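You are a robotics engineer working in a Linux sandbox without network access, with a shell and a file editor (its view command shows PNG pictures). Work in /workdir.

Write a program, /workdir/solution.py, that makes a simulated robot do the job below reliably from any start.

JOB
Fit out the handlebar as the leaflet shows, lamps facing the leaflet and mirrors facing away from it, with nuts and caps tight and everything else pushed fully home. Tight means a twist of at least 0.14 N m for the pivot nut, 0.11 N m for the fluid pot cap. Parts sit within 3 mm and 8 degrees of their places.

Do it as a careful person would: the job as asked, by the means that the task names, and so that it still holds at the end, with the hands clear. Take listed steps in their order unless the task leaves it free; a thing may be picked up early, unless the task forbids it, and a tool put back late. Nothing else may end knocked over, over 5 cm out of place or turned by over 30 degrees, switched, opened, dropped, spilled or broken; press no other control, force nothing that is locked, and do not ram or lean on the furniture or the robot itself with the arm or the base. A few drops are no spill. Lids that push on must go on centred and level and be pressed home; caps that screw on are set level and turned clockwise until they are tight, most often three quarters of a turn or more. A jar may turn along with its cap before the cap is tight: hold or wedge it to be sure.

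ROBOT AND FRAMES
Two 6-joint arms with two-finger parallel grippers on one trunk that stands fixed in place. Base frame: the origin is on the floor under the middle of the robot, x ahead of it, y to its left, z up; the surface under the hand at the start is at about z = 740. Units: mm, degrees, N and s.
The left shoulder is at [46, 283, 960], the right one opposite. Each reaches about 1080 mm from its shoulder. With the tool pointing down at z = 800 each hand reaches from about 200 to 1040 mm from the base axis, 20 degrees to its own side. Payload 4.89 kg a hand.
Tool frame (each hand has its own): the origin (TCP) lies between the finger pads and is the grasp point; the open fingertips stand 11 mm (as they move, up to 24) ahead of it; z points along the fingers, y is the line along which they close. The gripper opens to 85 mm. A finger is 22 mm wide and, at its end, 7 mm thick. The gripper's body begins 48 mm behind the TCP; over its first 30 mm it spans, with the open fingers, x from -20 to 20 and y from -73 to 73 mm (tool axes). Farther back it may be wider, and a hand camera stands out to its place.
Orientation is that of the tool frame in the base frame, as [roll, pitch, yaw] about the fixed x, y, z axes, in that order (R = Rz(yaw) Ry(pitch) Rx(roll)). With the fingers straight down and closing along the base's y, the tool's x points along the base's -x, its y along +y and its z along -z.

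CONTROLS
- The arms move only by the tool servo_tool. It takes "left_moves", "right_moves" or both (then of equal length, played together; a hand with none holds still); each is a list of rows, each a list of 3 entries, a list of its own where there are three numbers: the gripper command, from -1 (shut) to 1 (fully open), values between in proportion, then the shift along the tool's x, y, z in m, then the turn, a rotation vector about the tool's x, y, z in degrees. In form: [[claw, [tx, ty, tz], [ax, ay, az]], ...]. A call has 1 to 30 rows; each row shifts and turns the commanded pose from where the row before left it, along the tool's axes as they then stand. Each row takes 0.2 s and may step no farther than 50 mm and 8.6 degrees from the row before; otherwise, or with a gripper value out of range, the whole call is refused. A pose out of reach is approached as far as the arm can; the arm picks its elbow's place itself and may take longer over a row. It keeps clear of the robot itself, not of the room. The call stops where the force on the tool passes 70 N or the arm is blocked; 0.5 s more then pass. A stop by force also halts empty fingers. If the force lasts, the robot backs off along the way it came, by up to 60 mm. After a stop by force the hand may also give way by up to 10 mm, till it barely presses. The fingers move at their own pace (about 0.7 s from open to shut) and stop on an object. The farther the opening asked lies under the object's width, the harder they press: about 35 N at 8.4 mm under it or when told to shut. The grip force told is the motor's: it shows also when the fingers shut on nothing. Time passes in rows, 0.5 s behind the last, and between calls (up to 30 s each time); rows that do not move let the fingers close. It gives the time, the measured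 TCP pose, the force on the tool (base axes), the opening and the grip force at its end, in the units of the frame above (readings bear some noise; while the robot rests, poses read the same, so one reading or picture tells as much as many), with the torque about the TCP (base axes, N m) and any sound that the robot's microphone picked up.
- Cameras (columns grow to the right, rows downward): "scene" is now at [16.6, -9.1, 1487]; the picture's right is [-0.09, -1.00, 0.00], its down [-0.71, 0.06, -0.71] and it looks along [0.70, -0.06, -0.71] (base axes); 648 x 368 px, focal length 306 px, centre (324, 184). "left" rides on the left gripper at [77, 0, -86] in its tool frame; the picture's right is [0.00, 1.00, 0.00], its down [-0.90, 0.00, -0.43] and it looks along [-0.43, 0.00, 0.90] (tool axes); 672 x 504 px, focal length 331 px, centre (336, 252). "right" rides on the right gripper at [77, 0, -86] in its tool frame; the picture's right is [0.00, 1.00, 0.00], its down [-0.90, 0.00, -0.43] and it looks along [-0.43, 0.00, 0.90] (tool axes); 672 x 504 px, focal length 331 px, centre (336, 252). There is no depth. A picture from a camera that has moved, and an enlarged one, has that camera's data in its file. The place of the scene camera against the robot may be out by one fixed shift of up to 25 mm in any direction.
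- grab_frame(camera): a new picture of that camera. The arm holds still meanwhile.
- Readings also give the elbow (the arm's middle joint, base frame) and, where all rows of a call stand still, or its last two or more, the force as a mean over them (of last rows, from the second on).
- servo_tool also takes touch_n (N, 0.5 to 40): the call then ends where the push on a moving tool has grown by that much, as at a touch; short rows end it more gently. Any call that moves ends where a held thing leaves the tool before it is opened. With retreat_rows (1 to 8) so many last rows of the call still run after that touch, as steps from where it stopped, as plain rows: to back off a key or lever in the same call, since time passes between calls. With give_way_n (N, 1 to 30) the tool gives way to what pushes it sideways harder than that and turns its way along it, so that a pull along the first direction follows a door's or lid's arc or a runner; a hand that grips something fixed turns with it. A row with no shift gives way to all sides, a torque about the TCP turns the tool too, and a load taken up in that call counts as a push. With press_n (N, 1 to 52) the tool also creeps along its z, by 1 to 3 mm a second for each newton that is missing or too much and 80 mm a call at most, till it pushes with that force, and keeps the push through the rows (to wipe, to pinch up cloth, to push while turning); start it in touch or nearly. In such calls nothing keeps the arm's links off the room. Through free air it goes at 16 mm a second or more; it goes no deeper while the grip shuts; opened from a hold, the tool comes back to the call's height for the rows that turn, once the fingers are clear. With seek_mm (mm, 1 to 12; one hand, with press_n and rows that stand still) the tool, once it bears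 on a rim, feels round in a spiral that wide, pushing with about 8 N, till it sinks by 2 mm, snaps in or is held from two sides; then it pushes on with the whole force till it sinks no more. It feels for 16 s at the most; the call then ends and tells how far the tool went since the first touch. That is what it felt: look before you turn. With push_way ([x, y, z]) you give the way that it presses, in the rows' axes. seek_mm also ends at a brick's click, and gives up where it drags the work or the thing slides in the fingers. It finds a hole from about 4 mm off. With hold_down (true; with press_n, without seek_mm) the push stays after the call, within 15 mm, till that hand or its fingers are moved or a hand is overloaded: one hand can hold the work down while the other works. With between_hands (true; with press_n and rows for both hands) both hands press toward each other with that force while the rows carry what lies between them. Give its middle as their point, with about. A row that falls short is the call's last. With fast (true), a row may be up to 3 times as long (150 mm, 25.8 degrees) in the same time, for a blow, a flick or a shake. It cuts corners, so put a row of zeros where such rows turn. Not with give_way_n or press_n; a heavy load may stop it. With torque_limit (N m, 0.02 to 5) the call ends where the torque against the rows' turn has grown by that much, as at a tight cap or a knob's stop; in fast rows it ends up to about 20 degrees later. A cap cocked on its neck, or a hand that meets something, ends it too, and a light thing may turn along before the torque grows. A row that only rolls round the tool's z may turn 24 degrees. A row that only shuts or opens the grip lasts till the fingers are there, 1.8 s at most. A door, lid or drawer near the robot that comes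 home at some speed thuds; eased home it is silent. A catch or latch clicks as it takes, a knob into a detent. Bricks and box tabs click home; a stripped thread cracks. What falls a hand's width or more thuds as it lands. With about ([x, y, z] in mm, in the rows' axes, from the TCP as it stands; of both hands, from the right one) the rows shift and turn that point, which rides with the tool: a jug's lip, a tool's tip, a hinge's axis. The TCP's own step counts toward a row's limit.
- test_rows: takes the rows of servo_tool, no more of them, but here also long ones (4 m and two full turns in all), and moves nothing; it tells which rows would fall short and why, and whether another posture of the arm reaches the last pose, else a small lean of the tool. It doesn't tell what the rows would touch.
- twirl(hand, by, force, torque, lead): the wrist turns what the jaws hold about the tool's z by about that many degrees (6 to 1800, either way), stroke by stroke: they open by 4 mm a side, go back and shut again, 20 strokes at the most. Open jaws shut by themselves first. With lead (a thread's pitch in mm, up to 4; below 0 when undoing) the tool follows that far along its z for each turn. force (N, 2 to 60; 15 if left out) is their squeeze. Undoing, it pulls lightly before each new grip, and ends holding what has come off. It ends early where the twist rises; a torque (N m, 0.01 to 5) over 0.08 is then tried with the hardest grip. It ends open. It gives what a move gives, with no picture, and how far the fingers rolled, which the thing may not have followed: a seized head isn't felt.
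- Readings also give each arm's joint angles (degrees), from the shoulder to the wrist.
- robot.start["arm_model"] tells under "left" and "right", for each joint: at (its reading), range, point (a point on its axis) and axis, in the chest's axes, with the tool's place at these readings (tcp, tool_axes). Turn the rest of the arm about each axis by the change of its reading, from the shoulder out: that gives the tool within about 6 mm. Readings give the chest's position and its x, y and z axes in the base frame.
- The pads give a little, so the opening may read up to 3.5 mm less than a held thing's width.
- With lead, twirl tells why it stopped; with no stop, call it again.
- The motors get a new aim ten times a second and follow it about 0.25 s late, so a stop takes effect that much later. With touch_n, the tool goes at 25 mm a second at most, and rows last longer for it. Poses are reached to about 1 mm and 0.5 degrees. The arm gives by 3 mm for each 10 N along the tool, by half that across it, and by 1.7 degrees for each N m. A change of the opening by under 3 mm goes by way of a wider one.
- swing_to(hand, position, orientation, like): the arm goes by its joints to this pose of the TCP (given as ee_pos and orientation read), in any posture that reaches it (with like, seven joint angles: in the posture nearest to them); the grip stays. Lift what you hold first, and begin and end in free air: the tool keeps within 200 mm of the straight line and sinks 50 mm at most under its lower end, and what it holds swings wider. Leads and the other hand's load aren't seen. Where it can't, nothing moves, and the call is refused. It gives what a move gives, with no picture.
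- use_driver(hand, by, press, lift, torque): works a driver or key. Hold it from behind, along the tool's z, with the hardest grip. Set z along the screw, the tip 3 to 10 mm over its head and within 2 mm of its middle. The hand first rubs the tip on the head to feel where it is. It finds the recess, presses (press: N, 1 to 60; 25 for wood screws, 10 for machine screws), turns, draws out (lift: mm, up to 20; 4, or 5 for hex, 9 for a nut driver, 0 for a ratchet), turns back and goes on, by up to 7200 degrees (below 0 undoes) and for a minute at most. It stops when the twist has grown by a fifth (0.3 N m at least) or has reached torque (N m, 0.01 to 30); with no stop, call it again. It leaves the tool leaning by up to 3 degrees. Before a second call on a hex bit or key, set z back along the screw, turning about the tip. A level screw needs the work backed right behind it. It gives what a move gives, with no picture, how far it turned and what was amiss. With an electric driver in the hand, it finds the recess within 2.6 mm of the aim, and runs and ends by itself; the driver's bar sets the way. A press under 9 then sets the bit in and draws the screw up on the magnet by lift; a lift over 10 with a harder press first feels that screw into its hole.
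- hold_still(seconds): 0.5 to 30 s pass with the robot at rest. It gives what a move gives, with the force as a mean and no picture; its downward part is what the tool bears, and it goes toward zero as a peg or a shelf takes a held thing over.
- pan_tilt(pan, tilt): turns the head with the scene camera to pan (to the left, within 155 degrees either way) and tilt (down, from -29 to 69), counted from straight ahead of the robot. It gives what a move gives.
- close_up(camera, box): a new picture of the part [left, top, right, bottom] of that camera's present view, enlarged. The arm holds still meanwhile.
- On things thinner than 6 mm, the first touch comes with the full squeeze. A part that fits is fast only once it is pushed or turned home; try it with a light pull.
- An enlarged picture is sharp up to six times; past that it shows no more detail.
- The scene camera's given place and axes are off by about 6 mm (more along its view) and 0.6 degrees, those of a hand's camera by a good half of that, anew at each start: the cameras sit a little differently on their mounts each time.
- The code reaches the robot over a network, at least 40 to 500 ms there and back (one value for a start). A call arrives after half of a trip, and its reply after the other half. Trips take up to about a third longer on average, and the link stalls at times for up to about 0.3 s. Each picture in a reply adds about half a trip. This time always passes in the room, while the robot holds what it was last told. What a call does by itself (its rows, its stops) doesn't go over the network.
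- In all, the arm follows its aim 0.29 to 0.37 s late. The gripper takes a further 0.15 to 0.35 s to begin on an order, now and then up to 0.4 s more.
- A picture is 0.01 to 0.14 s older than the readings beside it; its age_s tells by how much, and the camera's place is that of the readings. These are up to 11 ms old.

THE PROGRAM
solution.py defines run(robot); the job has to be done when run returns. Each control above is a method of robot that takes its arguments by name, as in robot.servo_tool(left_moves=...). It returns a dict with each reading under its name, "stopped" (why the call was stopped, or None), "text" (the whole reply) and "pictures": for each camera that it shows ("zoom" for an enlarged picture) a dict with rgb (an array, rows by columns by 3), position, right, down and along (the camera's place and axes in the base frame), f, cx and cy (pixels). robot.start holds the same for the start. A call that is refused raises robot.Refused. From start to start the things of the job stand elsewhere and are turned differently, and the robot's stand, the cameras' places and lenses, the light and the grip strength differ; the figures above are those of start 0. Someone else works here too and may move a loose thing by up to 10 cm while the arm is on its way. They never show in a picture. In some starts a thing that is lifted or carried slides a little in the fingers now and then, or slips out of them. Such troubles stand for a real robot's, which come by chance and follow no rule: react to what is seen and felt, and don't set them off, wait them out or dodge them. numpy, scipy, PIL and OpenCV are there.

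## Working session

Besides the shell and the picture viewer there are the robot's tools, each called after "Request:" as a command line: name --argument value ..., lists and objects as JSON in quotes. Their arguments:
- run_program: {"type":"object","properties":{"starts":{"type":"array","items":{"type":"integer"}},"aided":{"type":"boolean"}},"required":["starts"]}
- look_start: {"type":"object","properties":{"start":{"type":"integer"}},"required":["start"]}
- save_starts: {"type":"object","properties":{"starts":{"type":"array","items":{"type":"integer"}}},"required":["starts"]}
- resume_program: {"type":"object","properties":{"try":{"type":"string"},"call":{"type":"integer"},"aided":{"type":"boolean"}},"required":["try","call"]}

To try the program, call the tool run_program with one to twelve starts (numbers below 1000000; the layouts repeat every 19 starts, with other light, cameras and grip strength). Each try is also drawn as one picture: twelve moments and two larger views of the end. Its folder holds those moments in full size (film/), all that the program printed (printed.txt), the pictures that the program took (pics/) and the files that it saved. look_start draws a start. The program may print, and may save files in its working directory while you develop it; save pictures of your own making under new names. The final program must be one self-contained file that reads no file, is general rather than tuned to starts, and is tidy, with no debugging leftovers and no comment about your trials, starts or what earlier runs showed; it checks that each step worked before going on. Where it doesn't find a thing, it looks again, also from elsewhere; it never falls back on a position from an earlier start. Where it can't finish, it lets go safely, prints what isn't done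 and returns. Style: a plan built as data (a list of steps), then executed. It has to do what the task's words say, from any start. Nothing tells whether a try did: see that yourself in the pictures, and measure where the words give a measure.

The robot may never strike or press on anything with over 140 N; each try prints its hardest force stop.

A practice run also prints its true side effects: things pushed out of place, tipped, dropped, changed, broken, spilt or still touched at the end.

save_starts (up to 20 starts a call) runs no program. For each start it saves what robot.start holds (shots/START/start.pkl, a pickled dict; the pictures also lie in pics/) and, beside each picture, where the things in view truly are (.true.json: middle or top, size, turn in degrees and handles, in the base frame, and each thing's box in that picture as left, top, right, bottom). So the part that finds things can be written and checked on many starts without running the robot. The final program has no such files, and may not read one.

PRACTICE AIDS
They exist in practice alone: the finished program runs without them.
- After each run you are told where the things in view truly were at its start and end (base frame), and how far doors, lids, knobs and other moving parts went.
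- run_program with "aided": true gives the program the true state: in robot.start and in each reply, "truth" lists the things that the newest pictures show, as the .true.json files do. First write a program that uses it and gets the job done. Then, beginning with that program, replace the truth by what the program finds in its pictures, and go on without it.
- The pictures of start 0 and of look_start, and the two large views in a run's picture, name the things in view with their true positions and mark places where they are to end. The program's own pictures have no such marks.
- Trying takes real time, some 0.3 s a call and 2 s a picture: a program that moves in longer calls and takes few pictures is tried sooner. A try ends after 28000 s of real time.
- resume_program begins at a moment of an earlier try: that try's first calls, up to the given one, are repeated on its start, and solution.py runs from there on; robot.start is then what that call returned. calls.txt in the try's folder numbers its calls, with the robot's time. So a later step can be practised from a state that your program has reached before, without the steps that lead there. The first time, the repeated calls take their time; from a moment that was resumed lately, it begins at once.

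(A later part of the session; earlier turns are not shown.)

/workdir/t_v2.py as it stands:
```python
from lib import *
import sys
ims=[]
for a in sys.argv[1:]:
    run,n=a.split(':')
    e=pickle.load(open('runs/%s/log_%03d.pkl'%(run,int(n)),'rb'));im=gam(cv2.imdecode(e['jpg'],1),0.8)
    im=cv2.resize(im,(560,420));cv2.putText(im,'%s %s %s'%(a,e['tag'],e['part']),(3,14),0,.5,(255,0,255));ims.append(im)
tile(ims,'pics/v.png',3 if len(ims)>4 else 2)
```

```bash
cd /workdir; python3 t_v2.py 026_start111:66 026_start111:67 026_start105:99 026_start105:100
```

```text
(no output)
```

View /workdir/pics/v.png

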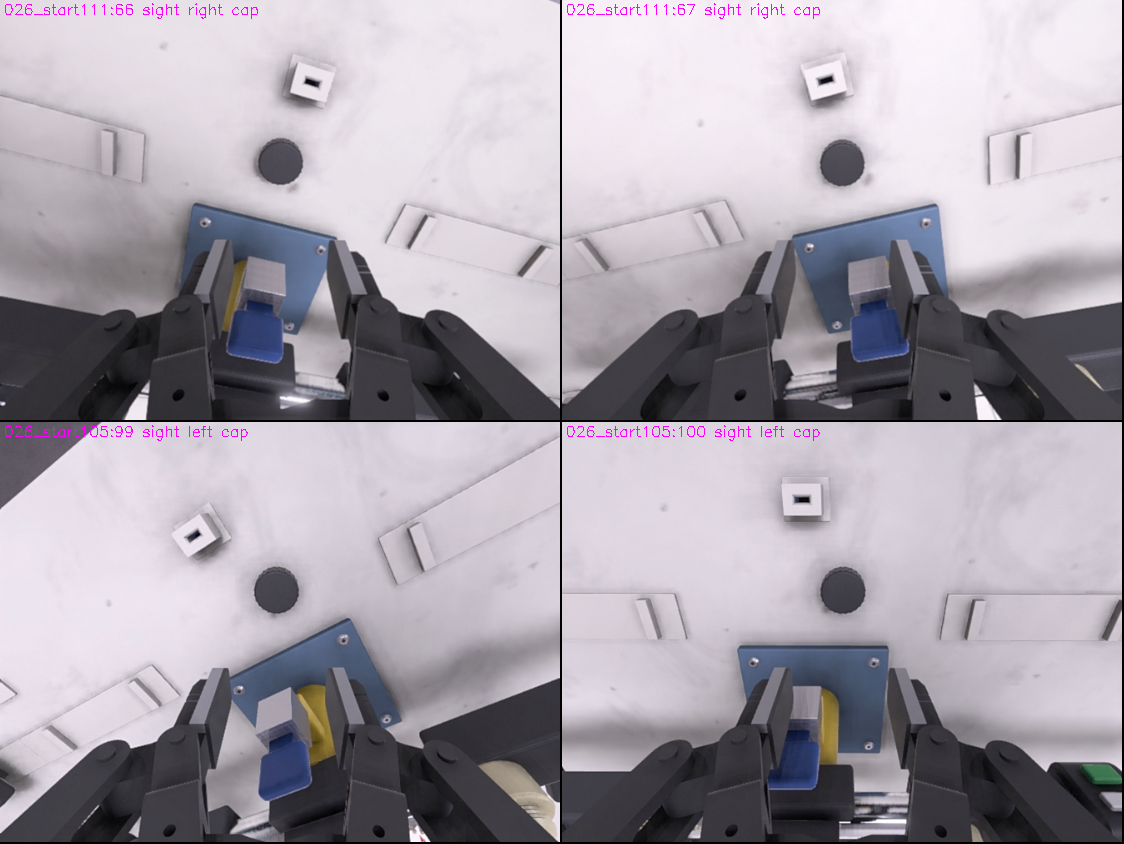

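```bash
cd /workdir && ls && wc -l src/*.py && cat build.sh
```

```text
ba.py
build.sh
cache11.py
cal0.pkl
calrun.py
dat0.py
data
dev.py
drops.py
ed.py
ex.py
ex2.py
explib.py
gen.py
geo.py
groups.txt
ins_cases.txt
kin.py
lib.py
mkresume.py
mont.py
old
pics
plib.py
proto_lib.py
proto_run.py
runs
shots
show.sh
solution.py
src
start0
t1.py
t_close.py
t_dbg.py
t_dbg2.py
t_det.py
t_detect.py
t_drops.py
t_edge.py
t_grasp.py
t_grasp0.py
t_hold.py
t_home.py
t_ik.py
t_ins.py
t_leaf.py
t_lev.py
t_lev2.py
t_lev3.py
t_meet.py
t_mem.py
t_plan.py
t_rand.py
t_short.py
t_srch.py
t_str.py
t_survey.py
t_v.py
t_v2.py
t_w.py
tri.py
views.txt
zoomrun.py
   66 src/a_head.py
  354 src/b_vision.py
   99 src/c_models.py
  191 src/d_parts.py
  160 src/e_hand.py
  221 src/f_grasps.py
  205 src/g_bench.py
  266 src/h_fitter.py
   38 src/i_plan.py
 1600 total
#!/bin/bash
cd /workdir
if [ "$1" = dev ]; then cat src/*.py dev.py $2 > solution.py; else cat src/*.py > solution.py; fi
python3 -c "import ast;ast.parse(open('solution.py').read())" && wc -l solution.py
```

```bash
cd /workdir && cat src/a_head.py src/e_hand.py
```

```text
"""Fit out the handlebar as its leaflet shows.

The bar and the parts are found by laying the outlines of simple solid models over the pictures.
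Lengths are in mm, angles in degrees, forces in N. The bar's frame has its origin in the middle of
the tube, x toward the leaflet, y to the left along the tube and z up. Each part's frame lies
parallel to it when the part is fitted.
"""
import itertools
from contextlib import suppress
from dataclasses import dataclass, replace
from functools import cached_property, lru_cache

import cv2
import numpy as np
from scipy.optimize import least_squares
from scipy.spatial import ConvexHull
from scipy.spatial.transform import Rotation

X, Y, Z = np.eye(3)


# ---------------------------------------------------------------- poses

def turn(axis, degrees):
    return Rotation.from_rotvec(np.radians(degrees) * np.asarray(axis, float)).as_matrix()


def turn_between(start, end):
    """The rotation vector, in degrees and in the axes of start, that leads from start to end."""
    return np.degrees(Rotation.from_matrix(start.T @ end).as_rotvec())


def unit(vectors):
    vectors = np.asarray(vectors, float)
    return vectors / np.linalg.norm(vectors, axis=-1, keepdims=True)


class Pose:
    def __init__(self, p=(0, 0, 0), R=np.eye(3)):
        self.p, self.R = np.array(p, float), np.array(R, float)

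    def __matmul__(self, other):
        return Pose(self.place(other.p), self.R @ other.R)

    def __add__(self, shift):
        return Pose(self.p + shift, self.R)

    def __sub__(self, shift):
        return Pose(self.p - shift, self.R)

    def place(self, points):
        return np.asarray(points) @ self.R.T + self.p

    def inverse(self):
        return Pose(-self.p @ self.R, self.R.T)

    def apart(self, other):
        """Distance and angle to another pose."""
        return np.linalg.norm(self.p - other.p), np.linalg.norm(turn_between(self.R, other.R))

    def toward(self, other, step):
        """The poses on the straight way to another, this one included, at most a step and 8.5 degrees apart."""
        distance, angle = self.apart(other)
        return [Pose(self.p + share * (other.p - self.p), self.R @ turn(turn_between(self.R, other.R), share))
                for share in np.linspace(0, 1, int(max(distance / step, angle / 8.5)) + 2)]


# ---------------------------------------------------------------- a hand

WORKPLACE = Pose((700, 0, 740 - TABLE))  # stands in for the bar's frame until the bar has been seen
LOOK = Pose((-20, 0, -85))  # from a grasp to the pose from which the camera sees the part best
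BACK = Pose((0, 0, -45))  # from a grasp to where the fingers are clear of the part
WIDE_OPEN = 85
ZOOM_BOX = [202, 151, 470, 353]
STIFFNESS = 2.6  # of the arm, in N per mm
ARM_LENGTH = 816  # from the shoulder to the wrist
MAX_TILT = 61


class Trouble(Exception):
    """Something did not go as it should."""


class Hand:
    """An arm with its gripper and camera. Its poses and forces are in the bar's frame."""

    def __init__(self, robot, name, side):
        self.robot, self.name, self.side = robot, name, side
        self.frame, self.mount, self.sounds, self.opening = WORKPLACE, HAND_CAMERA, "", WIDE_OPEN
        self.shoulder = np.add(robot.start["chest position"], robot.start["arm_model"][name]["point"][0])
        self.read(robot.start)
        self.aim = self.pose

    def read(self, reply):
        R = Rotation.from_euler("xyz", reply[f"{self.name}_orientation"], degrees=True).as_matrix()
        self.pose = self.frame.inverse() @ Pose(reply[f"{self.name}_ee_pos"], R)
        self.force = np.array(reply[f"{self.name}_force"]) @ self.frame.R
        self.gap, self.stopped = reply[f"{self.name}_finger_gap"], reply["stopped"] or ""
        self.sounds += str(reply.get("heard") or "")

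    def rebase(self, bar, views=()):
        """Count from this newly measured pose of the bar."""
        back = bar.inverse()
        self.frame, self.pose, self.aim = self.frame @ bar, back @ self.pose, back @ self.aim
        for view in views:
            view.tool = back @ view.tool

    def reaches(self, tool):
        """Whether the arm is long enough, and its wrist, which has three short links, is not folded flat."""
        inward, ahead, down = 134, 100, 242
        tool = self.frame @ tool
        centre = tool.place((0, 0, -down)) - self.shoulder
        heading = np.arctan2(centre[1], centre[0]) + self.side * np.arcsin(inward / np.hypot(*centre[:2]))
        link = np.cross(tool.R[:, 2], (-np.sin(heading), np.cos(heading), 0))
        wrist = centre - ahead * unit(link)
        return link @ link > 0.1 and wrist @ wrist < ARM_LENGTH ** 2 + inward ** 2

    def strain(self, tool, max_tilt=MAX_TILT):
        """How awkward a pose of the tool is. The arm must be able to draw back from it, too."""
        if tilt(tool.R) > max_tilt or abs(twist(tool.R)) > 135 or not all(map(self.reaches, (tool, tool @ LOOK))):
            return np.inf
        return 0.8 * tilt(tool.R) + 0.1 * abs(twist(tool.R) - twist(outward(self.side)))

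    def look(self, zoom=False):
        if zoom:
            picture = self.robot.close_up(camera=self.name, box=ZOOM_BOX)["pictures"]["zoom"]
        else:
            picture = self.robot.grab_frame(camera=self.name)["pictures"][self.name]
        return View(picture, self.pose, self.mount, self.gap)

    def row(self, shift=(0, 0, 0), spin=(0, 0, 0)):
        return [float(np.clip(2 * self.opening / WIDE_OPEN - 1, -1, 1)),
                [float(x) / 1000 for x in shift], [float(x) for x in spin]]

    def rows(self, start, end, step):
        poses = start.toward(end, step)
        return [self.row((two.p - one.p) @ one.R, turn_between(one.R, two.R)) for one, two in zip(poses, poses[1:])]

    def servo(self, rows, **options):
        for first in range(0, len(rows), 30):
            self.read(self.robot.servo_tool(**{f"{self.name}_moves": rows[first:first + 30]}, **options))
            if self.stopped:
                break

    def move(self, *legs, step=45):
        """Go through free air from pose to pose; a leg may be a pair of a pose and its own step length."""
        rows = []
        for leg in legs:
            target, length = leg if isinstance(leg, tuple) else (leg, step)
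            rows += self.rows(self.aim, target, length)
            self.aim = target
        self.servo(rows + [self.row()])
        distance, angle = self.pose.apart(self.aim)
        if self.stopped or distance > 15 or angle > 6:
            self.aim = self.pose
            raise Trouble(self.stopped or "the arm fell short of its aim")
        share = 1 if distance > 3 else 0.5  # a small miss is partly the arm's own scatter
        self.aim = Pose(self.aim.p + share * (self.pose.p - self.aim.p),
                        self.aim.R @ turn(turn_between(self.aim.R, self.pose.R), share))

    def feel(self, target, touch=6, step=5):
        """Go straight toward a pose, but stop at a touch."""
        start = self.aim
        self.servo(self.rows(start, target, step), touch_n=touch)
        way = unit(target.p - start.p + 1e-9)
        self.aim = Pose(target.p + way * ((self.pose.p - target.p) @ way), target.R) if self.stopped else target

    def press(self, force, way, **options):
        """Push with this force; the aim is then as far ahead of the tool as the arm has given."""
        self.servo([self.row()] * 3, press_n=force, push_way=[float(x) for x in way @ self.aim.R], **options)
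        self.aim = self.pose + way * max(0, -self.force @ way) / STIFFNESS

    def unload(self, way):
        for _ in range(3):
            load = -self.force @ way
            if load < 4:
                break
            target = self.aim - way * load / STIFFNESS
            self.servo(self.rows(self.aim, target, 3))
            self.aim = target

    def jaws(self, opening):
        if opening != self.opening:
            self.opening = opening
            self.servo([self.row()])

    def holds(self, grasp):
        return self.opening == 0 and abs(self.gap - grasp.width) < 3.5

    def let_go(self, spare):
        """Open the fingers by so much, if they are shut, and draw them back."""
        if self.opening == 0:
            self.jaws(self.gap + spare)
        self.move((self.aim @ BACK, 12), (self.aim @ LOOK, 25))

    def twirl(self, angle, thread):
        """Turn what is between the fingers by this angle at most, and tell whether it has come tight."""
        turned = 0
        while abs(angle - turned) > 30:
            by = float(np.clip(angle - turned, -720, 720))
            tighten = {"torque": thread.torque} if by > 0 else {}
            reply = self.robot.twirl(hand=self.name, by=by, force=15 if by > 0 else 40,
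                                     lead=thread.pitch * np.sign(by), **tighten)
            self.read(reply)
            self.aim, self.opening = self.pose, self.gap
            turned += np.sign(by) * abs(reply["fingers rolled"])
            if "twist" in self.stopped or abs(reply["fingers rolled"]) < 10:
                break
        return "torque asked for" in self.stopped


def twist(R):
    """How far a tool is turned about its own z, counted from DOWN."""
    R = DOWN.T @ R
    return np.degrees(np.arctan2(R[1, 0] - R[0, 1], R[0, 0] + R[1, 1]))


def tilt(R):
    return np.degrees(np.arccos(np.clip(-R[2, 2], -1, 1)))


def station(target, distance, elevation, heading=0):
    """The pose of a tool whose camera looks at the target from this distance."""
    camera = turn(Z, heading) @ turn(Y, elevation - 90) @ DOWN @ turn(Z, 90)
    return Pose(target - distance * camera[:, 2], camera) @ HAND_CAMERA.inverse()
```

```bash
cd /workdir && cat src/f_grasps.py
```

```text
# ---------------------------------------------------------------- choosing grasps

LIFT = 25  # frees any part from its stand
SPARE, LET_GO = 14, 7  # how much wider than a part the fingers open to take it and to leave it
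LEAN = 10
DETOUR = 300  # the cost of laying a part down and taking it anew
MEETING = np.array([-140, 0, 130])  # where one hand passes a part to the other


def gripper_solids(opening):
    """The fingers, then the palm, the camera and the wrist, in the tool frame."""
    palm, *fingers = finger_solids(min(opening, WIDE_OPEN))
    return fingers + [palm, block(None, (35, 102), (-24, 24), (-125, -72)),
                      lathed(None, Z, (0, 0, 0), [(-300, 55), (-150, 48)])]


@lru_cache
def gripper_skin(opening):
    return np.vstack([solid.skin(pitch) for solid, pitch in zip(gripper_solids(opening), [4] * 2 + [7] * 6 + [12] * 3)])


def gripper_at(tools, opening):
    return np.vstack([tool.place(gripper_skin(round(opening))) for tool in tools])


def room(points, things, enough=6.0):
    """How near the points come to any of the things, given as (pose, solids) pairs."""
    for pose, solids in things:
        local = pose.inverse().place(points)
        local = local[within(local, np.vstack([solid.points for solid in solids]), enough)]
        for solid in solids:
            near = local[within(local, solid.points, enough)]
            if len(near):
                enough = min(enough, (near @ solid.planes[:, :3].T + solid.planes[:, 3]).max(axis=1).min())
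    return enough


def within(points, others, margin):
    return ((points > others.min(axis=0) - margin) & (points < others.max(axis=0) + margin)).all(axis=1)


def approach(tool):
    """Poses along the way to and from a grasp."""
    return [tool, tool @ Pose(BACK.p / 2), tool @ BACK, tool @ LOOK]


def way_over(hand, target, things, skin, wished):
    """The corners of a way, near the wished height, on which these points that ride with the tool keep clear.

    The wrist never turns the long way round. Best is a way on which the arm can follow every pose.
    """
    clear = []
    for height in sorted(range(-35, 300, 20), key=lambda height: abs(height - wished - 1)):
        up, over = (pose + Z * max(0, height - pose.p[2]) for pose in (hand.aim, target))
        corners = [up] + [Pose((up.p + over.p) / 2, DOWN)] * int(abs(twist(up.R) - twist(over.R)) > 150) + [over]
        way = [pose for one, two in zip(corners, corners[1:]) for pose in one.toward(two, 25)]
        swept = (pose.place(skin) for pose in way)
        if all(points[:, 2].min() > TABLE + 60 and room(points, things, 20) >= 20 for points in swept):
            if all(map(hand.reaches, way[1:])):
                return corners
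            clear.append(corners)
    if not clear:
        raise Trouble("the arm has no free way there")
    return min(clear, key=lambda corners: corners[-1].p[2])


def lowest(tool, openings):
    """The height over the table of the gripper's lowest point at these openings."""
    return min((gripper_skin(round(opening)) @ tool.R[2]).min() for opening in openings) + tool.p[2] - TABLE


def can_take(pose, grasp):
    tool = pose @ grasp.entry
    return tilt(tool.R) <= MAX_TILT and lowest(tool, (grasp.width, grasp.width + SPARE)) > 1


def cheapest(options, room_for):
    """The cheapest of the (cost, ...) options, where a tight fit costs extra and none at all is out."""
    best = None
    for cost, *option in sorted(options, key=lambda option: option[0]):
        if cost >= (best[0] if best else np.inf):
            break
        space = room_for(*option)
        if space > 1 and (not best or cost + 10 * (6 - space) < best[0]):
            best = cost + 10 * (6 - space), *option
    return best


class Planner:
    """Chooses how to take a part, and how to get it into a grasp in which it can be fitted."""

    def __init__(self, part, hands, things):
        self.part, self.things = part, things
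        self.hand, self.other = hands[part.side], hands[-part.side]
        self.can_fit, self.drops, self.meeting = map(lru_cache(None), (self.can_fit, self.drops, self.meeting))

    def can_fit(self, grasp):
        """Whether the part can be brought home in this grasp. What is screwed on must be held along its axis."""
        part, tool = self.part, self.part.home @ grasp.tool
        if self.hand.strain(tool) == np.inf or grasp.handle or (part.thread and grasp.cost > 0):
            return False
        path = approach(tool) + [tool - part.way * (part.run + HOVER) * share for share in (0.3, 0.6, 1)]
        return self.hand.reaches(path[-1] + LIFT * Z) and room(
            gripper_at(path, grasp.width + LET_GO), self.things + [(part.home, part.solids)], 1) > 0.5

    def drops(self, grasp):
        """Each way of lying that this grasp can give the part: its number, a cost, the pose and the fall to it."""
        drops = []
        for (number, rest), spin in itertools.product(enumerate(self.part.rests), self.part.spins):
            tool = rest @ spin @ grasp.tool
            if tilt(tool.R) <= MAX_TILT:
                fall = max(0, 0.5 - lowest(tool, [grasp.width, grasp.width + LET_GO]))
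                if fall < 6:
                    drops.append((number, 15 * fall + tilt(tool.R), rest @ spin, fall))
        return drops

    def onward(self, hand, grasp, detours):
        """What it costs to get the part home from this grasp, given what it costs from each way of lying."""
        if hand is self.other:
            return DETOUR + self.meeting(grasp)[0] if grasp.handle and self.meeting(grasp) else np.inf
        if self.can_fit(grasp):
            return grasp.cost
        return DETOUR + 0.2 * grasp.cost + min([np.inf] + [detours[n] + cost for n, cost, _, _ in self.drops(grasp)])

    @cached_property
    def usable(self):
        """For each way of lying, the grasps that the table leaves room for."""
        part = self.part
        return [[grasp for grasp in part.grasps if any(can_take(rest @ spin, grasp) for spin in part.spins)]
                for rest in part.rests]

    @cached_property
    def detours(self):
        detours = [np.inf] * len(self.usable)
        for _ in range(4):
            detours = [min([np.inf] + [self.onward(hand, grasp, detours) for grasp in grasps
                                       for hand in (self.hand, self.other)]) for grasps in self.usable]
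        return detours

    def costs(self, grasps):
        """The (cost, hand, grasp) of each way to go on with one of these grasps, cheapest first."""
        costs = [(self.onward(hand, grasp, self.detours), hand, grasp)
                 for grasp in grasps for hand in (self.hand, self.other)]
        return sorted((each for each in costs if each[0] < np.inf), key=lambda each: each[0])

    def meeting(self, handle):
        """For a part that the other hand holds by this handle: a cost, a pose in the air and its own hand's grasp."""
        part, options = self.part, []
        for grasp in part.grasps:
            own, other = -grasp.tool.R[:, 2], -handle.tool.R[:, 2]
            if own @ other < 0.6 and self.can_fit(grasp):
                level = Rotation.align_vectors([Y * part.side], [own - other])[0].as_matrix()
                for roll in range(0, 360, 15):
                    pose = Pose(MEETING, turn(Y, roll) @ level) @ Pose(-(grasp.tool.p + handle.tool.p) / 2)
                    tools = {self.hand: pose @ grasp.tool, self.other: pose @ handle.tool}
                    strain = sum(hand.strain(tool, 75) + abs(twist(tool.R)) / 3 for hand, tool in tools.items())
                    options.append((grasp.cost + strain / 2, pose, grasp))

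        @lru_cache
        def room_for(grasp):
            return min(room(gripper_at(approach(one.tool), one.width + SPARE), [(two.tool, gripper_solids(two.width))],
                            18) for one, two in ((grasp, handle), (handle, grasp))) - 12

        return cheapest(options, lambda _, grasp: room_for(grasp))

    def room_to_take(self, pose, grasp, things):
        tool = pose @ grasp.entry
        path = approach(tool) + [tool + LIFT * Z, tool @ BACK + LIFT * Z]
        return min(room(gripper_at(path, grasp.width + SPARE), things),
                   3 * room(gripper_at(path[:3], grasp.width + SPARE), [(pose, self.part.solids)], 2))

    def take(self, lying, costs, things, failed=(), leans=(0,)):
        """The cheapest way to take the part, unlike those that have failed: cost, hand, grasp and the pose spun to suit."""
        options, poses = [], [lying @ spin for spin in self.part.spins]
        for (cost, hand, upright), lean in itertools.product(costs, leans):
            grasp = replace(upright, lean=lean)
            for pose in (pose for pose in poses if can_take(pose, grasp)):
                tool = pose @ grasp.entry
                repeats = sum(distance < 8 and angle < 25 for distance, angle in map(tool.apart, failed))
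                options.append((cost + 5 * abs(lean) + hand.strain(tool) + 25 * repeats ** 2, hand, grasp, pose))
        return cheapest(options, lambda _, grasp, pose: self.room_to_take(pose, grasp, things))

    def choose_grasp(self, failed):
        """How to take the part as it lies, if at all: best in a grasp in which it can be fitted at once."""
        part, leans = self.part, (0, LEAN, -LEAN)
        near = [grasp for grasp in part.grasps
                if any(tilt((part.pose @ spin @ grasp.tool).R) <= MAX_TILT + LEAN for spin in part.spins)]
        direct = [(grasp.cost, self.hand, grasp) for grasp in near if self.can_fit(grasp)]
        return (self.take(part.pose, direct, self.things, failed, leans)
                or self.take(part.pose, self.costs(near), self.things, failed, leans))

    def choose_drop(self, grasp, stands, area):
        """A pose within the area in which to leave the held part, so that it can be taken better."""
        part, options = self.part, []
        spots = [np.array([x, y, 0]) for x in np.arange(*area[:, 0], 20) for y in np.arange(*area[:, 1], 20)]
        middle = np.array([-170, 0, 0])
        for number, cost, rest, fall in sorted(self.drops(grasp), key=lambda drop: self.detours[drop[0]] + drop[1])[:3]:
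            costs = [each for each in self.costs(self.usable[number]) if each[0] < self.detours[number] + DETOUR / 2]
            for heading in range(0, 360, 30):
                pose = Pose(R=turn(Z, heading)) @ rest
                ahead = self.take(pose + middle, costs[:40], [])
                for spot in spots if ahead else ():
                    later, hand, next_grasp, lying = ahead
                    lying = lying - middle + spot
                    strain = self.hand.strain(pose @ grasp.tool + spot) + 0.1 * hand.strain(lying @ next_grasp.tool)
                    options.append((cost + later + strain + 0.2 * np.linalg.norm(spot - part.pose.p),
                                    pose + spot + Z * fall, lying, next_grasp))

        def room_for(pose, lying, next_grasp):
            shadow = pose.place(part.skin) * (1, 1, 0) + Z * (TABLE + 5)
            overhead = np.vstack([shadow + Z * height for height in (0, 40, 80, 100)])
            if (not within(shadow[:, :2], area, 0).all() or room(shadow, stands, 8) < 8
                    or room(overhead, self.things, 22) < 22):
                return 0
            return min(self.room_to_take(*each, self.things + stands) for each in ((pose, grasp), (lying, next_grasp)))

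        choice = cheapest(options, room_for)
        if not choice:
            raise Trouble("there is no room to lay it down")
        return choice[1]
```

```bash
cd /workdir && cat src/g_bench.py src/h_fitter.py src/i_plan.py | head -c 29500
```

```text
# ---------------------------------------------------------------- finding things

REACH = np.array([(-245, -230), (260, 540)])  # where the left hand searches; the right one's area mirrors it
TRAVEL_HEIGHT = 125  # of an empty hand
FOUND = 0.65  # the match that it takes to have found a thing
STILL_THERE = 0.35  # and to believe that it is where the hand had it
CONVINCING = 22  # the evidence that it takes in enlarged pictures


class Bench:
    """What is known about the bar and the parts, and the looking that keeps it up to date."""

    def __init__(self, robot):
        self.hands = {1: Hand(robot, "left", 1), -1: Hand(robot, "right", -1)}
        self.parts = catalogue()
        self.stands, self.places = [], []

    def things(self, but=None):
        return [(Pose(), BAR), (Pose(), LEAFLET)] + [(part.pose, part.solids) for part in self.parts.values()
                                                     if part.pose and part is not but]

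    def planner(self, part):
        return Planner(part, self.hands, self.things(but=part))

    def travel(self, hand, target, part=None, hold=None):
        """Go to a pose over the top of things. A part is carried slowly and no higher than it has to be."""
        skin = gripper_skin(round(max(hand.opening, hand.gap)))
        if hold:
            corners = way_over(hand, target, self.things(but=part), np.vstack([skin, hold.place(part.skin)]), TABLE)
        else:
            corners = way_over(hand, target, self.things(), skin, TRAVEL_HEIGHT)
        above = target + Z * min(25, corners[-1].p[2] - target.p[2])
        hand.move(corners[0], *corners, corners[-1], above, (target, 15), step=25 if hold else 45)

    def park(self, side):
        hand, rest = self.hands[side], Pose((-220, 480 * side, 260), outward(side))
        if hand.aim.apart(rest)[0] > 80:
            hand.opening = WIDE_OPEN
            self.travel(hand, rest)

    def call(self, side):
        """That side's hand, after the other one has made room for it."""
        self.park(-side)
        return self.hands[side]

    def lever_under(self, part):
        return self.parts[part.name.replace("nut", "lever")] if "nut" in part.name else None

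    def look(self, hand, part=None, tool=None, zoom=False):
        """A picture of a part, taken from the given pose of the tool or from where it is."""
        if tool:
            self.travel(hand, tool)
        view = hand.look(zoom)
        view.screens = self.things(but=part) if part else []
        return view

    def tour(self, hand, part, tools):
        """Pictures of a part, one at a time, from those of these poses that the hand can get to."""
        hand.opening = WIDE_OPEN
        for tool in tools:
            if hand.reaches(tool) and room(gripper_at([tool], WIDE_OPEN), self.things(), 20) >= 20:
                with suppress(Trouble):
                    yield self.look(hand, part, tool)

    def find_bar(self, hand):
        poses = [Pose(R=turn(Z, heading)) for heading in range(-20, 21, 2)]
        for x, y in ((0, 0), (-90, 0), (0, 200), (0, -200), (90, 0)):
            view = self.look(hand, tool=station(np.array([x, y, 0]), 380, 70))
            guesses = [refine([view], BAR, guess, [X, Y, Z], [Z], (10, 6, 4, 3))
                       for guess in sweep(view, BAR, poses, np.array([(x - 100, y - 120), (x + 100, y + 120)]))]
            for guess in sorted(guesses, key=lambda guess: -match([view], BAR, guess))[:1]:
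                if match([view], BAR, guess) > 0.45:
                    for each in self.hands.values():
                        each.rebase(guess)
                    return
        raise Trouble("the handlebar is not to be seen")

    def survey(self, side):
        """Measure the bar and the hand's camera on it, then find the parts that this hand will fit."""
        hand = self.call(side)
        hand.jaws(WIDE_OPEN)
        if hand.frame is WORKPLACE:
            self.find_bar(hand)
        views = [self.look(hand, tool=station(np.array([10, 20 * side, -10]), 280, elevation, heading * side))
                 for elevation, heading in ((68, 0), (52, 70), (27, 0), (52, -80))]
        hand.mount, bar = calibrate(views, BAR, Pose())
        hand.rebase(bar, views)
        if match(views, BAR, Pose()) < 0.45:
            raise Trouble("the handlebar does not look as the leaflet shows it")
        views += [self.look(hand, tool=station(np.array([x, y * side, z]), 330, elevation))
                  for x, y, z, elevation in ((-140, 110, -90, 80), (-120, 360, -90, 80), (100, 380, -40, 50))]
        for part in self.parts.values():
            if part.side == side:
                part.pose = next(iter(self.sightings(part, views, part.laid_out())), None)
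                part.lost = not part.pose
                if part.pose:
                    self.note_place(part)

    def note_place(self, part):
        """Where a part was laid out there is table, and maybe a stand, with its twin on the other side."""
        corners = part.pose.place(part.points)[:, :2]
        self.places.append(corners)
        for mirror in (1, -1) if part.on_stand else ():
            xs, ys = np.transpose([corners.min(axis=0) - 10, corners.max(axis=0) + 10])
            self.stands.append((Pose(), [block(None, xs, mirror * ys, (TABLE, TABLE + 18))]))

    def sightings(self, part, views, poses, least=FOUND):
        """Where the views show a part lying in one of these ways, likeliest first. Twins go to their own side."""
        others, area = self.things(but=part), np.sort(REACH * (1, part.side), axis=0)
        for view in views:
            view.screens = others
        found = []
        for view in views:
            for pose in sweep(view, part.solids, poses, area, keep=3 + len(poses) // 30):
                pose = refine([view], part.solids, pose, [X, Y], [Z], (4, 3, 2))
                if (match([view], part.solids, pose) > least - 0.1 and room(pose.place([part.middle]), others) > 4
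                        and all(max(pose.apart(other)) > 4 for _, other in found)):
                    pose = refine(views, part.solids, pose, [X, Y], [Z], (3, 2))
                    found.append((match(views, part.solids, pose), pose))
        found.sort(key=lambda each: -each[0] - 0.06 * np.tanh(part.side * each[1].p[1] / 80))
        return [pose for score, pose in found if score > least]

    def search(self, part):
        """Look for a part where it was last, then from one place after another, and inspect whatever is like it."""
        hand, before = self.call(part.side), part.pose or Pose((-140, 110 * part.side, TABLE))
        last = np.append(before.place(part.middle)[:2], TABLE)
        spots = [np.array([x, y * part.side, TABLE]) for x in (-140, 70) for y in (-90, 130, 370)]
        spots = sorted(spots + [last], key=lambda spot: np.linalg.norm(spot - last))
        tools = [station(spot, 360, 80) for spot in spots]
        tools += [station(np.array([20, y * part.side, TABLE]), 400, 45) for y in (0, 300)]
        part.pose, seen = None, []
        for view in self.tour(hand, part, tools):
            for guess in self.sightings(part, [view], sum(part.all_fans(), []), FOUND - 0.15)[:4]:
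                spot = guess.place(part.middle)
                if all(np.linalg.norm(spot - other) > 25 for other in seen):
                    seen.append(spot)
                    part.pose = self.inspect(hand, part, spot, before)
                    if part.pose:
                        part.lost = False
                        return
        raise Trouble("it is not to be seen")

    def inspect(self, hand, part, spot, before):
        """Look at what lies at a spot from three sides. If it is the part, tell how it lies."""
        sides = [station(spot, 370, elevation, heading * part.side)
                 for elevation, heading in ((52, -70), (45, 0), (52, 70), (80, 0), (65, 40), (65, -40))]
        pairs = [(view, self.look(hand, part, zoom=True)) for view in itertools.islice(self.tour(hand, part, sides), 3)]
        return likeliest_pose(part, *zip(*pairs), spot, before) if pairs else None

    def free_place(self, part, grasp):
        """Where to lay the held part down for a better grasp: somewhere among the places of the parts."""
        places = np.vstack(self.places)
        area = np.array([places.min(axis=0), places.max(axis=0)])
        return self.planner(part).choose_drop(grasp, self.stands, area)

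    def sight(self, part, failed):
        """Go over a part and measure how it lies. Returns the hand and the grasp to take it with."""
        for _ in range(5):
            if part.lost:
                self.search(part)
            choice = self.planner(part).choose_grasp(failed)
            if not choice:
                part.lost = True
                raise Trouble("the fingers cannot get at it")
            _, hand, grasp, part.pose = choice
            self.call(hand.side)
            hand.opening = grasp.width + SPARE
            view = self.look(hand, part, part.pose @ grasp.entry @ LOOK)
            if part.started(part.pose):
                return hand, grasp
            pose = refine([view], part.solids, part.pose, [X, Y], [Z])
            part.lost = match([view], part.solids, pose) < FOUND - 0.1
            if not part.lost:
                distance, angle = pose.apart(part.pose)
                part.pose = pose
                if distance < 5 and angle < 8:
                    return hand, grasp
        raise Trouble("its place cannot be made out")


def likeliest_pose(part, views, close_ups, spot, before):
    """Try a part at a spot in all ways of lying, also on top of something low or leaning on it.

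    In doubt it lies with the same side up as before.
    """
    solids, rough = part.solids, []
    for view, fan in itertools.product(views, part.all_fans()):
        for pose in sweep(view, solids, fan, spot[:2] + [[-30], [30]], keep=1):
            pose = refine([view], solids, pose, [X, Y], [Z], (4, 3, 2))
            if match([view], solids, pose) > FOUND - 0.2:
                ray = (view.camera.p - spot) / (view.camera.p - spot)[2]
                pose = max((pose + rise * ray for rise in (0, 6, 12, 20)), key=lambda p: match(views, solids, p))
                pose = refine(views, solids, pose, np.eye(3), [Z], (5, 3, 2))
                if all(max(pose.apart(other)) > 4 for other in rough):
                    rough.append(pose)
    fine = []
    for pose in sorted(rough, key=lambda pose: -match(views, solids, pose))[:12]:
        level = refine(close_ups, solids, pose, np.eye(3), [Z], (8, 5, 3, 2))
        leaning = refine(close_ups, solids, level, np.eye(3), np.eye(3), (12, 8, 5, 3, 2), (5, 10))
        for each, doubt in ((level, 1), (leaning, 0.9)):
            same_side_up = 1.05 if each.R[2] @ before.R[2] > 0.9 else 1
            fine.append((evidence(close_ups, solids, each) * doubt * same_side_up, each))
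    weight, best = max(fine, key=lambda each: each[0], default=(0, None))
    return best if weight > CONVINCING and match(views, solids, best) > FOUND - 0.15 else None

# ---------------------------------------------------------------- fitting a part

ATTEMPTS = 12
PUSH = 18
LAST_TURN = 110  # of a nut or cap, before it is tight


class Fitting:
    """The work on one part, from the table to its home."""

    def __init__(self, bench, name):
        self.bench, self.part = bench, bench.parts[name]
        self.hand = bench.hands[self.part.side]
        self.grasp = None
        self.hold = None  # the part's pose in the tool's frame, while the hand has it
        self.looks = None  # from the hold to the pose in which the model best covers the held part in a picture
        self.misses = 0  # with this hold
        self.source = None  # where the part was taken from
        self.failed = []  # poses of the tool in which the fingers did not get it

    def run(self):
        part, troubles = self.part, []
        for _ in range(ATTEMPTS):
            try:
                if not self.hold:
                    self.pick_up()
                if self.misses >= 2:
                    self.set_down(self.source)
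                elif self.hand.side != part.side:
                    self.hand_over()
                elif not self.bench.planner(part).can_fit(self.grasp):
                    self.set_down()
                else:
                    self.put_on()
                    part.pose, part.fitted = part.home, True
                    return
            except Trouble as trouble:
                print(f"{part.name}: {trouble}")
                self.recover()
                troubles.append(str(trouble))
                if troubles[-4:] == [str(trouble)] * 4:
                    break
        if self.hold:
            self.set_down(self.source)

    @property
    def held(self):
        return self.hand.pose @ self.hold

    def check_grip(self):
        if not self.hand.holds(self.grasp):
            raise Trouble("it is not between the fingers")

    def recover(self):
        """After a trouble, go on holding the part if it is still there; else open and back off."""
        hand, part = self.hand, self.part
        if self.hold and hand.holds(self.grasp):
            self.misses += 1
            return
        if self.hold:
            part.pose, self.hold = self.held, None
            part.lost = not part.started(part.pose)
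        elif hand.opening == 0:
            part.lost = True
        if hand.opening == 0:
            hand.jaws(self.grasp.width + SPARE)
        if room(gripper_at([hand.aim], hand.opening), self.bench.things(), 15) < 15 or hand.aim.p[2] < TABLE + 50:
            hand.feel(hand.aim @ BACK, touch=20)

    def pick_up(self):
        part = self.part
        self.hand, self.grasp = hand, grasp = self.bench.sight(part, self.failed)
        self.failed.append(part.pose @ grasp.entry)
        self.hold = self.close_on(hand, grasp)
        if self.note_looks() < STILL_THERE and not part.started(part.pose) and len(self.failed) < 3:
            self.hold = None
            raise Trouble("it does not sit in the fingers as it should")
        if not part.started(part.pose):
            self.source = part.pose
            hand.move((hand.aim + LIFT * Z, 5), (hand.aim @ BACK + LIFT * Z, 25))
            self.check_grip()
        self.failed.pop()

    def close_on(self, hand, grasp):
        """Reach for the part and shut the fingers, which centre it. Returns the hold."""
        tool = self.part.pose @ grasp.entry
        for target in (tool @ BACK, tool):
            hand.feel(target)
            if hand.pose.apart(target)[0] > 4:
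                raise Trouble("the hand met something on the way to it")
        hand.jaws(0)
        if not hand.holds(grasp):
            raise Trouble("it is not between the fingers")
        self.misses = 0
        return Pose((hand.pose.inverse() @ tool).p * (1, 0, 1)) @ grasp.tool.inverse()

    def note_looks(self):
        """See how the part looks in a new hold, and tell how well that matches."""
        view, solids = self.bench.look(self.hand, self.part), self.part.solids
        seen = refine([view], solids, self.held, np.eye(3), np.eye(3), (4, 3, 2), (2, 2))
        self.looks = self.held.inverse() @ seen
        return match([view], solids, seen)

    def hand_over(self):
        """Pass the part to its own hand, in the air."""
        bench, part, giver, taker = self.bench, self.part, self.hand, self.bench.hands[self.part.side]
        _, pose, grasp = bench.planner(part).meeting(self.grasp)
        part.pose = None
        self.bring(pose)
        taker.opening = grasp.width + SPARE
        try:
            view = bench.look(taker, part, self.held @ grasp.tool @ LOOK)
            view.screens.append((giver.pose, gripper_solids(giver.gap)))
            part.pose = refine([view], part.solids, self.held, np.eye(3), np.eye(3), trust=(1, 2))
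            hold = self.close_on(taker, grasp)
        except Trouble:
            taker.let_go(grasp.width + SPARE)
            bench.park(taker.side)
            raise
        self.hand, self.grasp, self.hold, self.source = taker, grasp, hold, None
        giver.let_go(SPARE)
        self.note_looks()
        bench.park(giver.side)

    def bring(self, pose):
        """Carry the part to a pose, and allow for any slide in the fingers."""
        hand, part = self.hand, self.part
        self.check_grip()
        if not (part.started(self.held) and part.started(pose)):
            self.bench.travel(hand, pose @ self.hold.inverse(), part, self.hold)
            self.check_grip()
        self.measure_hold()
        tool = pose @ self.hold.inverse()
        if max(hand.pose.apart(tool)) > 2:
            hand.move(tool, step=10)

    def measure_hold(self):
        """A part slides between the pads, and mostly downward."""
        hand, part = self.hand, self.part
        view, (across, closing, _) = self.bench.look(hand, part), hand.pose.R.T
        down = unit(closing * closing[2] - Z)
        poses = [refine([view], part.solids, self.held @ self.looks + slide * down, [4 * down, across], [closing],
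                        (4, 3, 2, 2), (0.5, 1)) for slide in range(0, 17, 4)]
        scores = [match([view], part.solids, pose) - 0.02 * n for n, pose in enumerate(poses)]
        if max(scores) > max(STILL_THERE, match([view], part.solids, self.held @ self.looks) + 0.15):
            self.hold = hand.pose.inverse() @ poses[np.argmax(scores)] @ self.looks.inverse()

    def draw_off(self):
        """Take a part that has started on its way back out, unless it is fast. Tells whether it is free."""
        hand, part = self.hand, self.part
        if part.started(self.held):
            hand.feel(hand.aim + part.way * (part.short(self.held) - part.run - HOVER), touch=12)
        return not part.started(self.held) or part.short(self.held) > part.run

    def set_down(self, pose=None):
        """Lay the part down in this pose, or else at a free place and so that it is easier to take."""
        hand, part = self.hand, self.part
        if self.draw_off():
            part.pose = self.held
            pose = pose or self.bench.free_place(part, self.grasp)
            self.bring(pose + LIFT * Z)
            hand.feel(pose @ self.hold.inverse() - 1.5 * Z, touch=4, step=3)
            if self.held.p[2] > pose.p[2] + 4:
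                hand.press(8, -Z, seek_mm=4)
            hand.unload(-Z)
        part.pose, self.hold = self.held, None
        part.lost = not part.started(part.pose)
        hand.let_go(LET_GO)

    def put_on(self):
        hand, part = self.hand, self.part
        fast = not self.draw_off()
        if not fast:
            self.bring(part.home - part.way * (part.run + HOVER))
        hand.sounds = "snap" if fast and part.short(self.held) < 3 else ""
        self.seat()
        if part.thread:
            self.screw_on()
        else:
            self.push_home()
        part.pose, self.hold = part.home, None
        hand.let_go(LET_GO)
        self.check_home(fast)

    def seat(self):
        """Push the part on; wherever it bears too early, feel round for the way in."""
        hand, part = self.hand, self.part
        slack = part.thread.lift + 1.5 if part.thread else 3
        for spiral in (4, 4, 7):
            hand.feel(hand.aim + part.way * (part.short(self.held) + 3))
            self.check_grip()
            if not part.thread and (part.short(self.held) < slack or "snap" in hand.sounds):
                return
            hand.press(8 if part.thread else 15, part.way, seek_mm=spiral)
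            self.check_grip()
            if part.short(self.held) < slack or "snap" in hand.sounds:
                return
        raise Trouble(f"it stops {part.short(self.held):.0f} mm short of its home")

    def push_home(self):
        hand, part = self.hand, self.part
        for force in (PUSH, 2 * PUSH):
            hand.press(force, part.way)
            hand.unload(part.way)
            self.check_grip()
            if not part.snaps or "snap" in hand.sounds.split("pop")[-1]:
                return
        raise Trouble("it has not snapped in")

    def screw_on(self):
        hand, part, thread = self.hand, self.part, self.part.thread
        lever = self.bench.lever_under(part)
        part.pose, self.hold = self.held, None
        square = Pose(part.pose.p) @ self.grasp.tool
        if max(hand.pose.apart(square)) > 2.5:
            hand.jaws(self.grasp.width + SPARE)
            hand.feel(square)
        if hand.twirl(thread.angle - LAST_TURN, thread):
            jammed = part.short(hand.pose @ self.grasp.tool.inverse()) > 2.5
            hand.twirl(-thread.angle if jammed else -LAST_TURN, thread)
            if jammed:
                raise Trouble("it has jammed on its thread")
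        if lever:
            self.straighten(lever)
        if not hand.twirl(900, thread):
            raise Trouble("it does not come tight")

    def straighten(self, lever):
        """A turning nut drags its lever round, so set the lever's end right before the nut bites."""
        hand = self.hand
        nut = Pose(hand.pose.p, outward(hand.side))
        end = lever.solids[1].points.mean(axis=0)
        tool = lever.home @ Pose(R=turn(Z, 0.7)) @ Pose(end + Z * (finger_reach(14) - 12), outward(hand.side))
        hand.jaws(self.grasp.width + SPARE)
        hand.move((hand.aim + 60 * Z, 15), tool + 70 * Z)
        hand.jaws(45)
        hand.move(tool, step=15)
        for opening in (25, 14, 45):
            hand.jaws(opening)
        hand.move((tool + 70 * Z, 25), nut + 60 * Z)
        hand.jaws(self.grasp.width + SPARE)
        hand.move(nut + 20 * Z, step=20)
        hand.feel(nut)

    def check_home(self, felt_fast):
        """See that the part has stayed where the hand left it, and that a nut has its lever in line."""
        bench, hand, part = self.bench, self.hand, self.part
        view = bench.look(hand, part)
        seen = part.seen_near(view, part.home)
        if match([view], part.solids, seen) < STILL_THERE:
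            if not felt_fast:
                raise Trouble("it is not to be seen at its home")
        elif part.short(seen) > 2:
            part.pose = seen
            raise Trouble("it is not fully home")
        lever = bench.lever_under(part)
        if lever and abs(self.out_of_line(lever)) > 2.5:
            raise Trouble("its lever is out of line")

    def out_of_line(self, lever):
        """How far a fitted lever's middle has swung from its place."""
        tool = lever.home @ Pose((0, 40 * lever.side, 110), outward(lever.side))
        pose = refine([self.bench.look(self.hand, lever, tool)], lever.solids, lever.home, [X / 4, Y / 4], [Z],
                      (10, 6, 4, 3, 2))
        return pose.place(lever.middle)[0] - lever.home.place(lever.middle)[0]

# ---------------------------------------------------------------- the plan

def fit(bench, *names):
    """Fit parts whose order is free. One that fails gets another try after the rest, which may have been in its way."""
    for name in names + names[:-1]:
        if not bench.parts[name].fitted:
            Fitting(bench, name).run()
    if not all(bench.parts[name].fitted for name in names):
        raise Trouble("a part would not go on")


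PLAN = [
    (Bench.survey, 1),
    (Bench.survey, -1),
    (fit, "right switch pod", "left switch pod"),
    (fit, "left grip", "right grip"),
    (fit, "right weight", "left weight"),
    (fit, "left lever", "right lever"),
    (fit, "right nut", "left nut"),
    (fit, "key", "left cap", "right cap"),
    (fit, "display", "right indicator", "left indicator", "headlamp"),
    (fit, "left mirror", "right mirror"),
]


def run(robot):
    bench = Bench(robot)
    try:
        for action, *subjects in PLAN:
            action(bench, *subjects)
    except (Trouble, robot.Refused) as trouble:
        print(f"Stopped: {trouble}")
    for side in bench.hands:
        with suppress(Trouble, robot.Refused):
            bench.park(side)
    left_over = [part.name for part in bench.parts.values() if not part.fitted]
    print("Not done: " + ", ".join(left_over) if left_over else "The handlebar is fitted out.")
```

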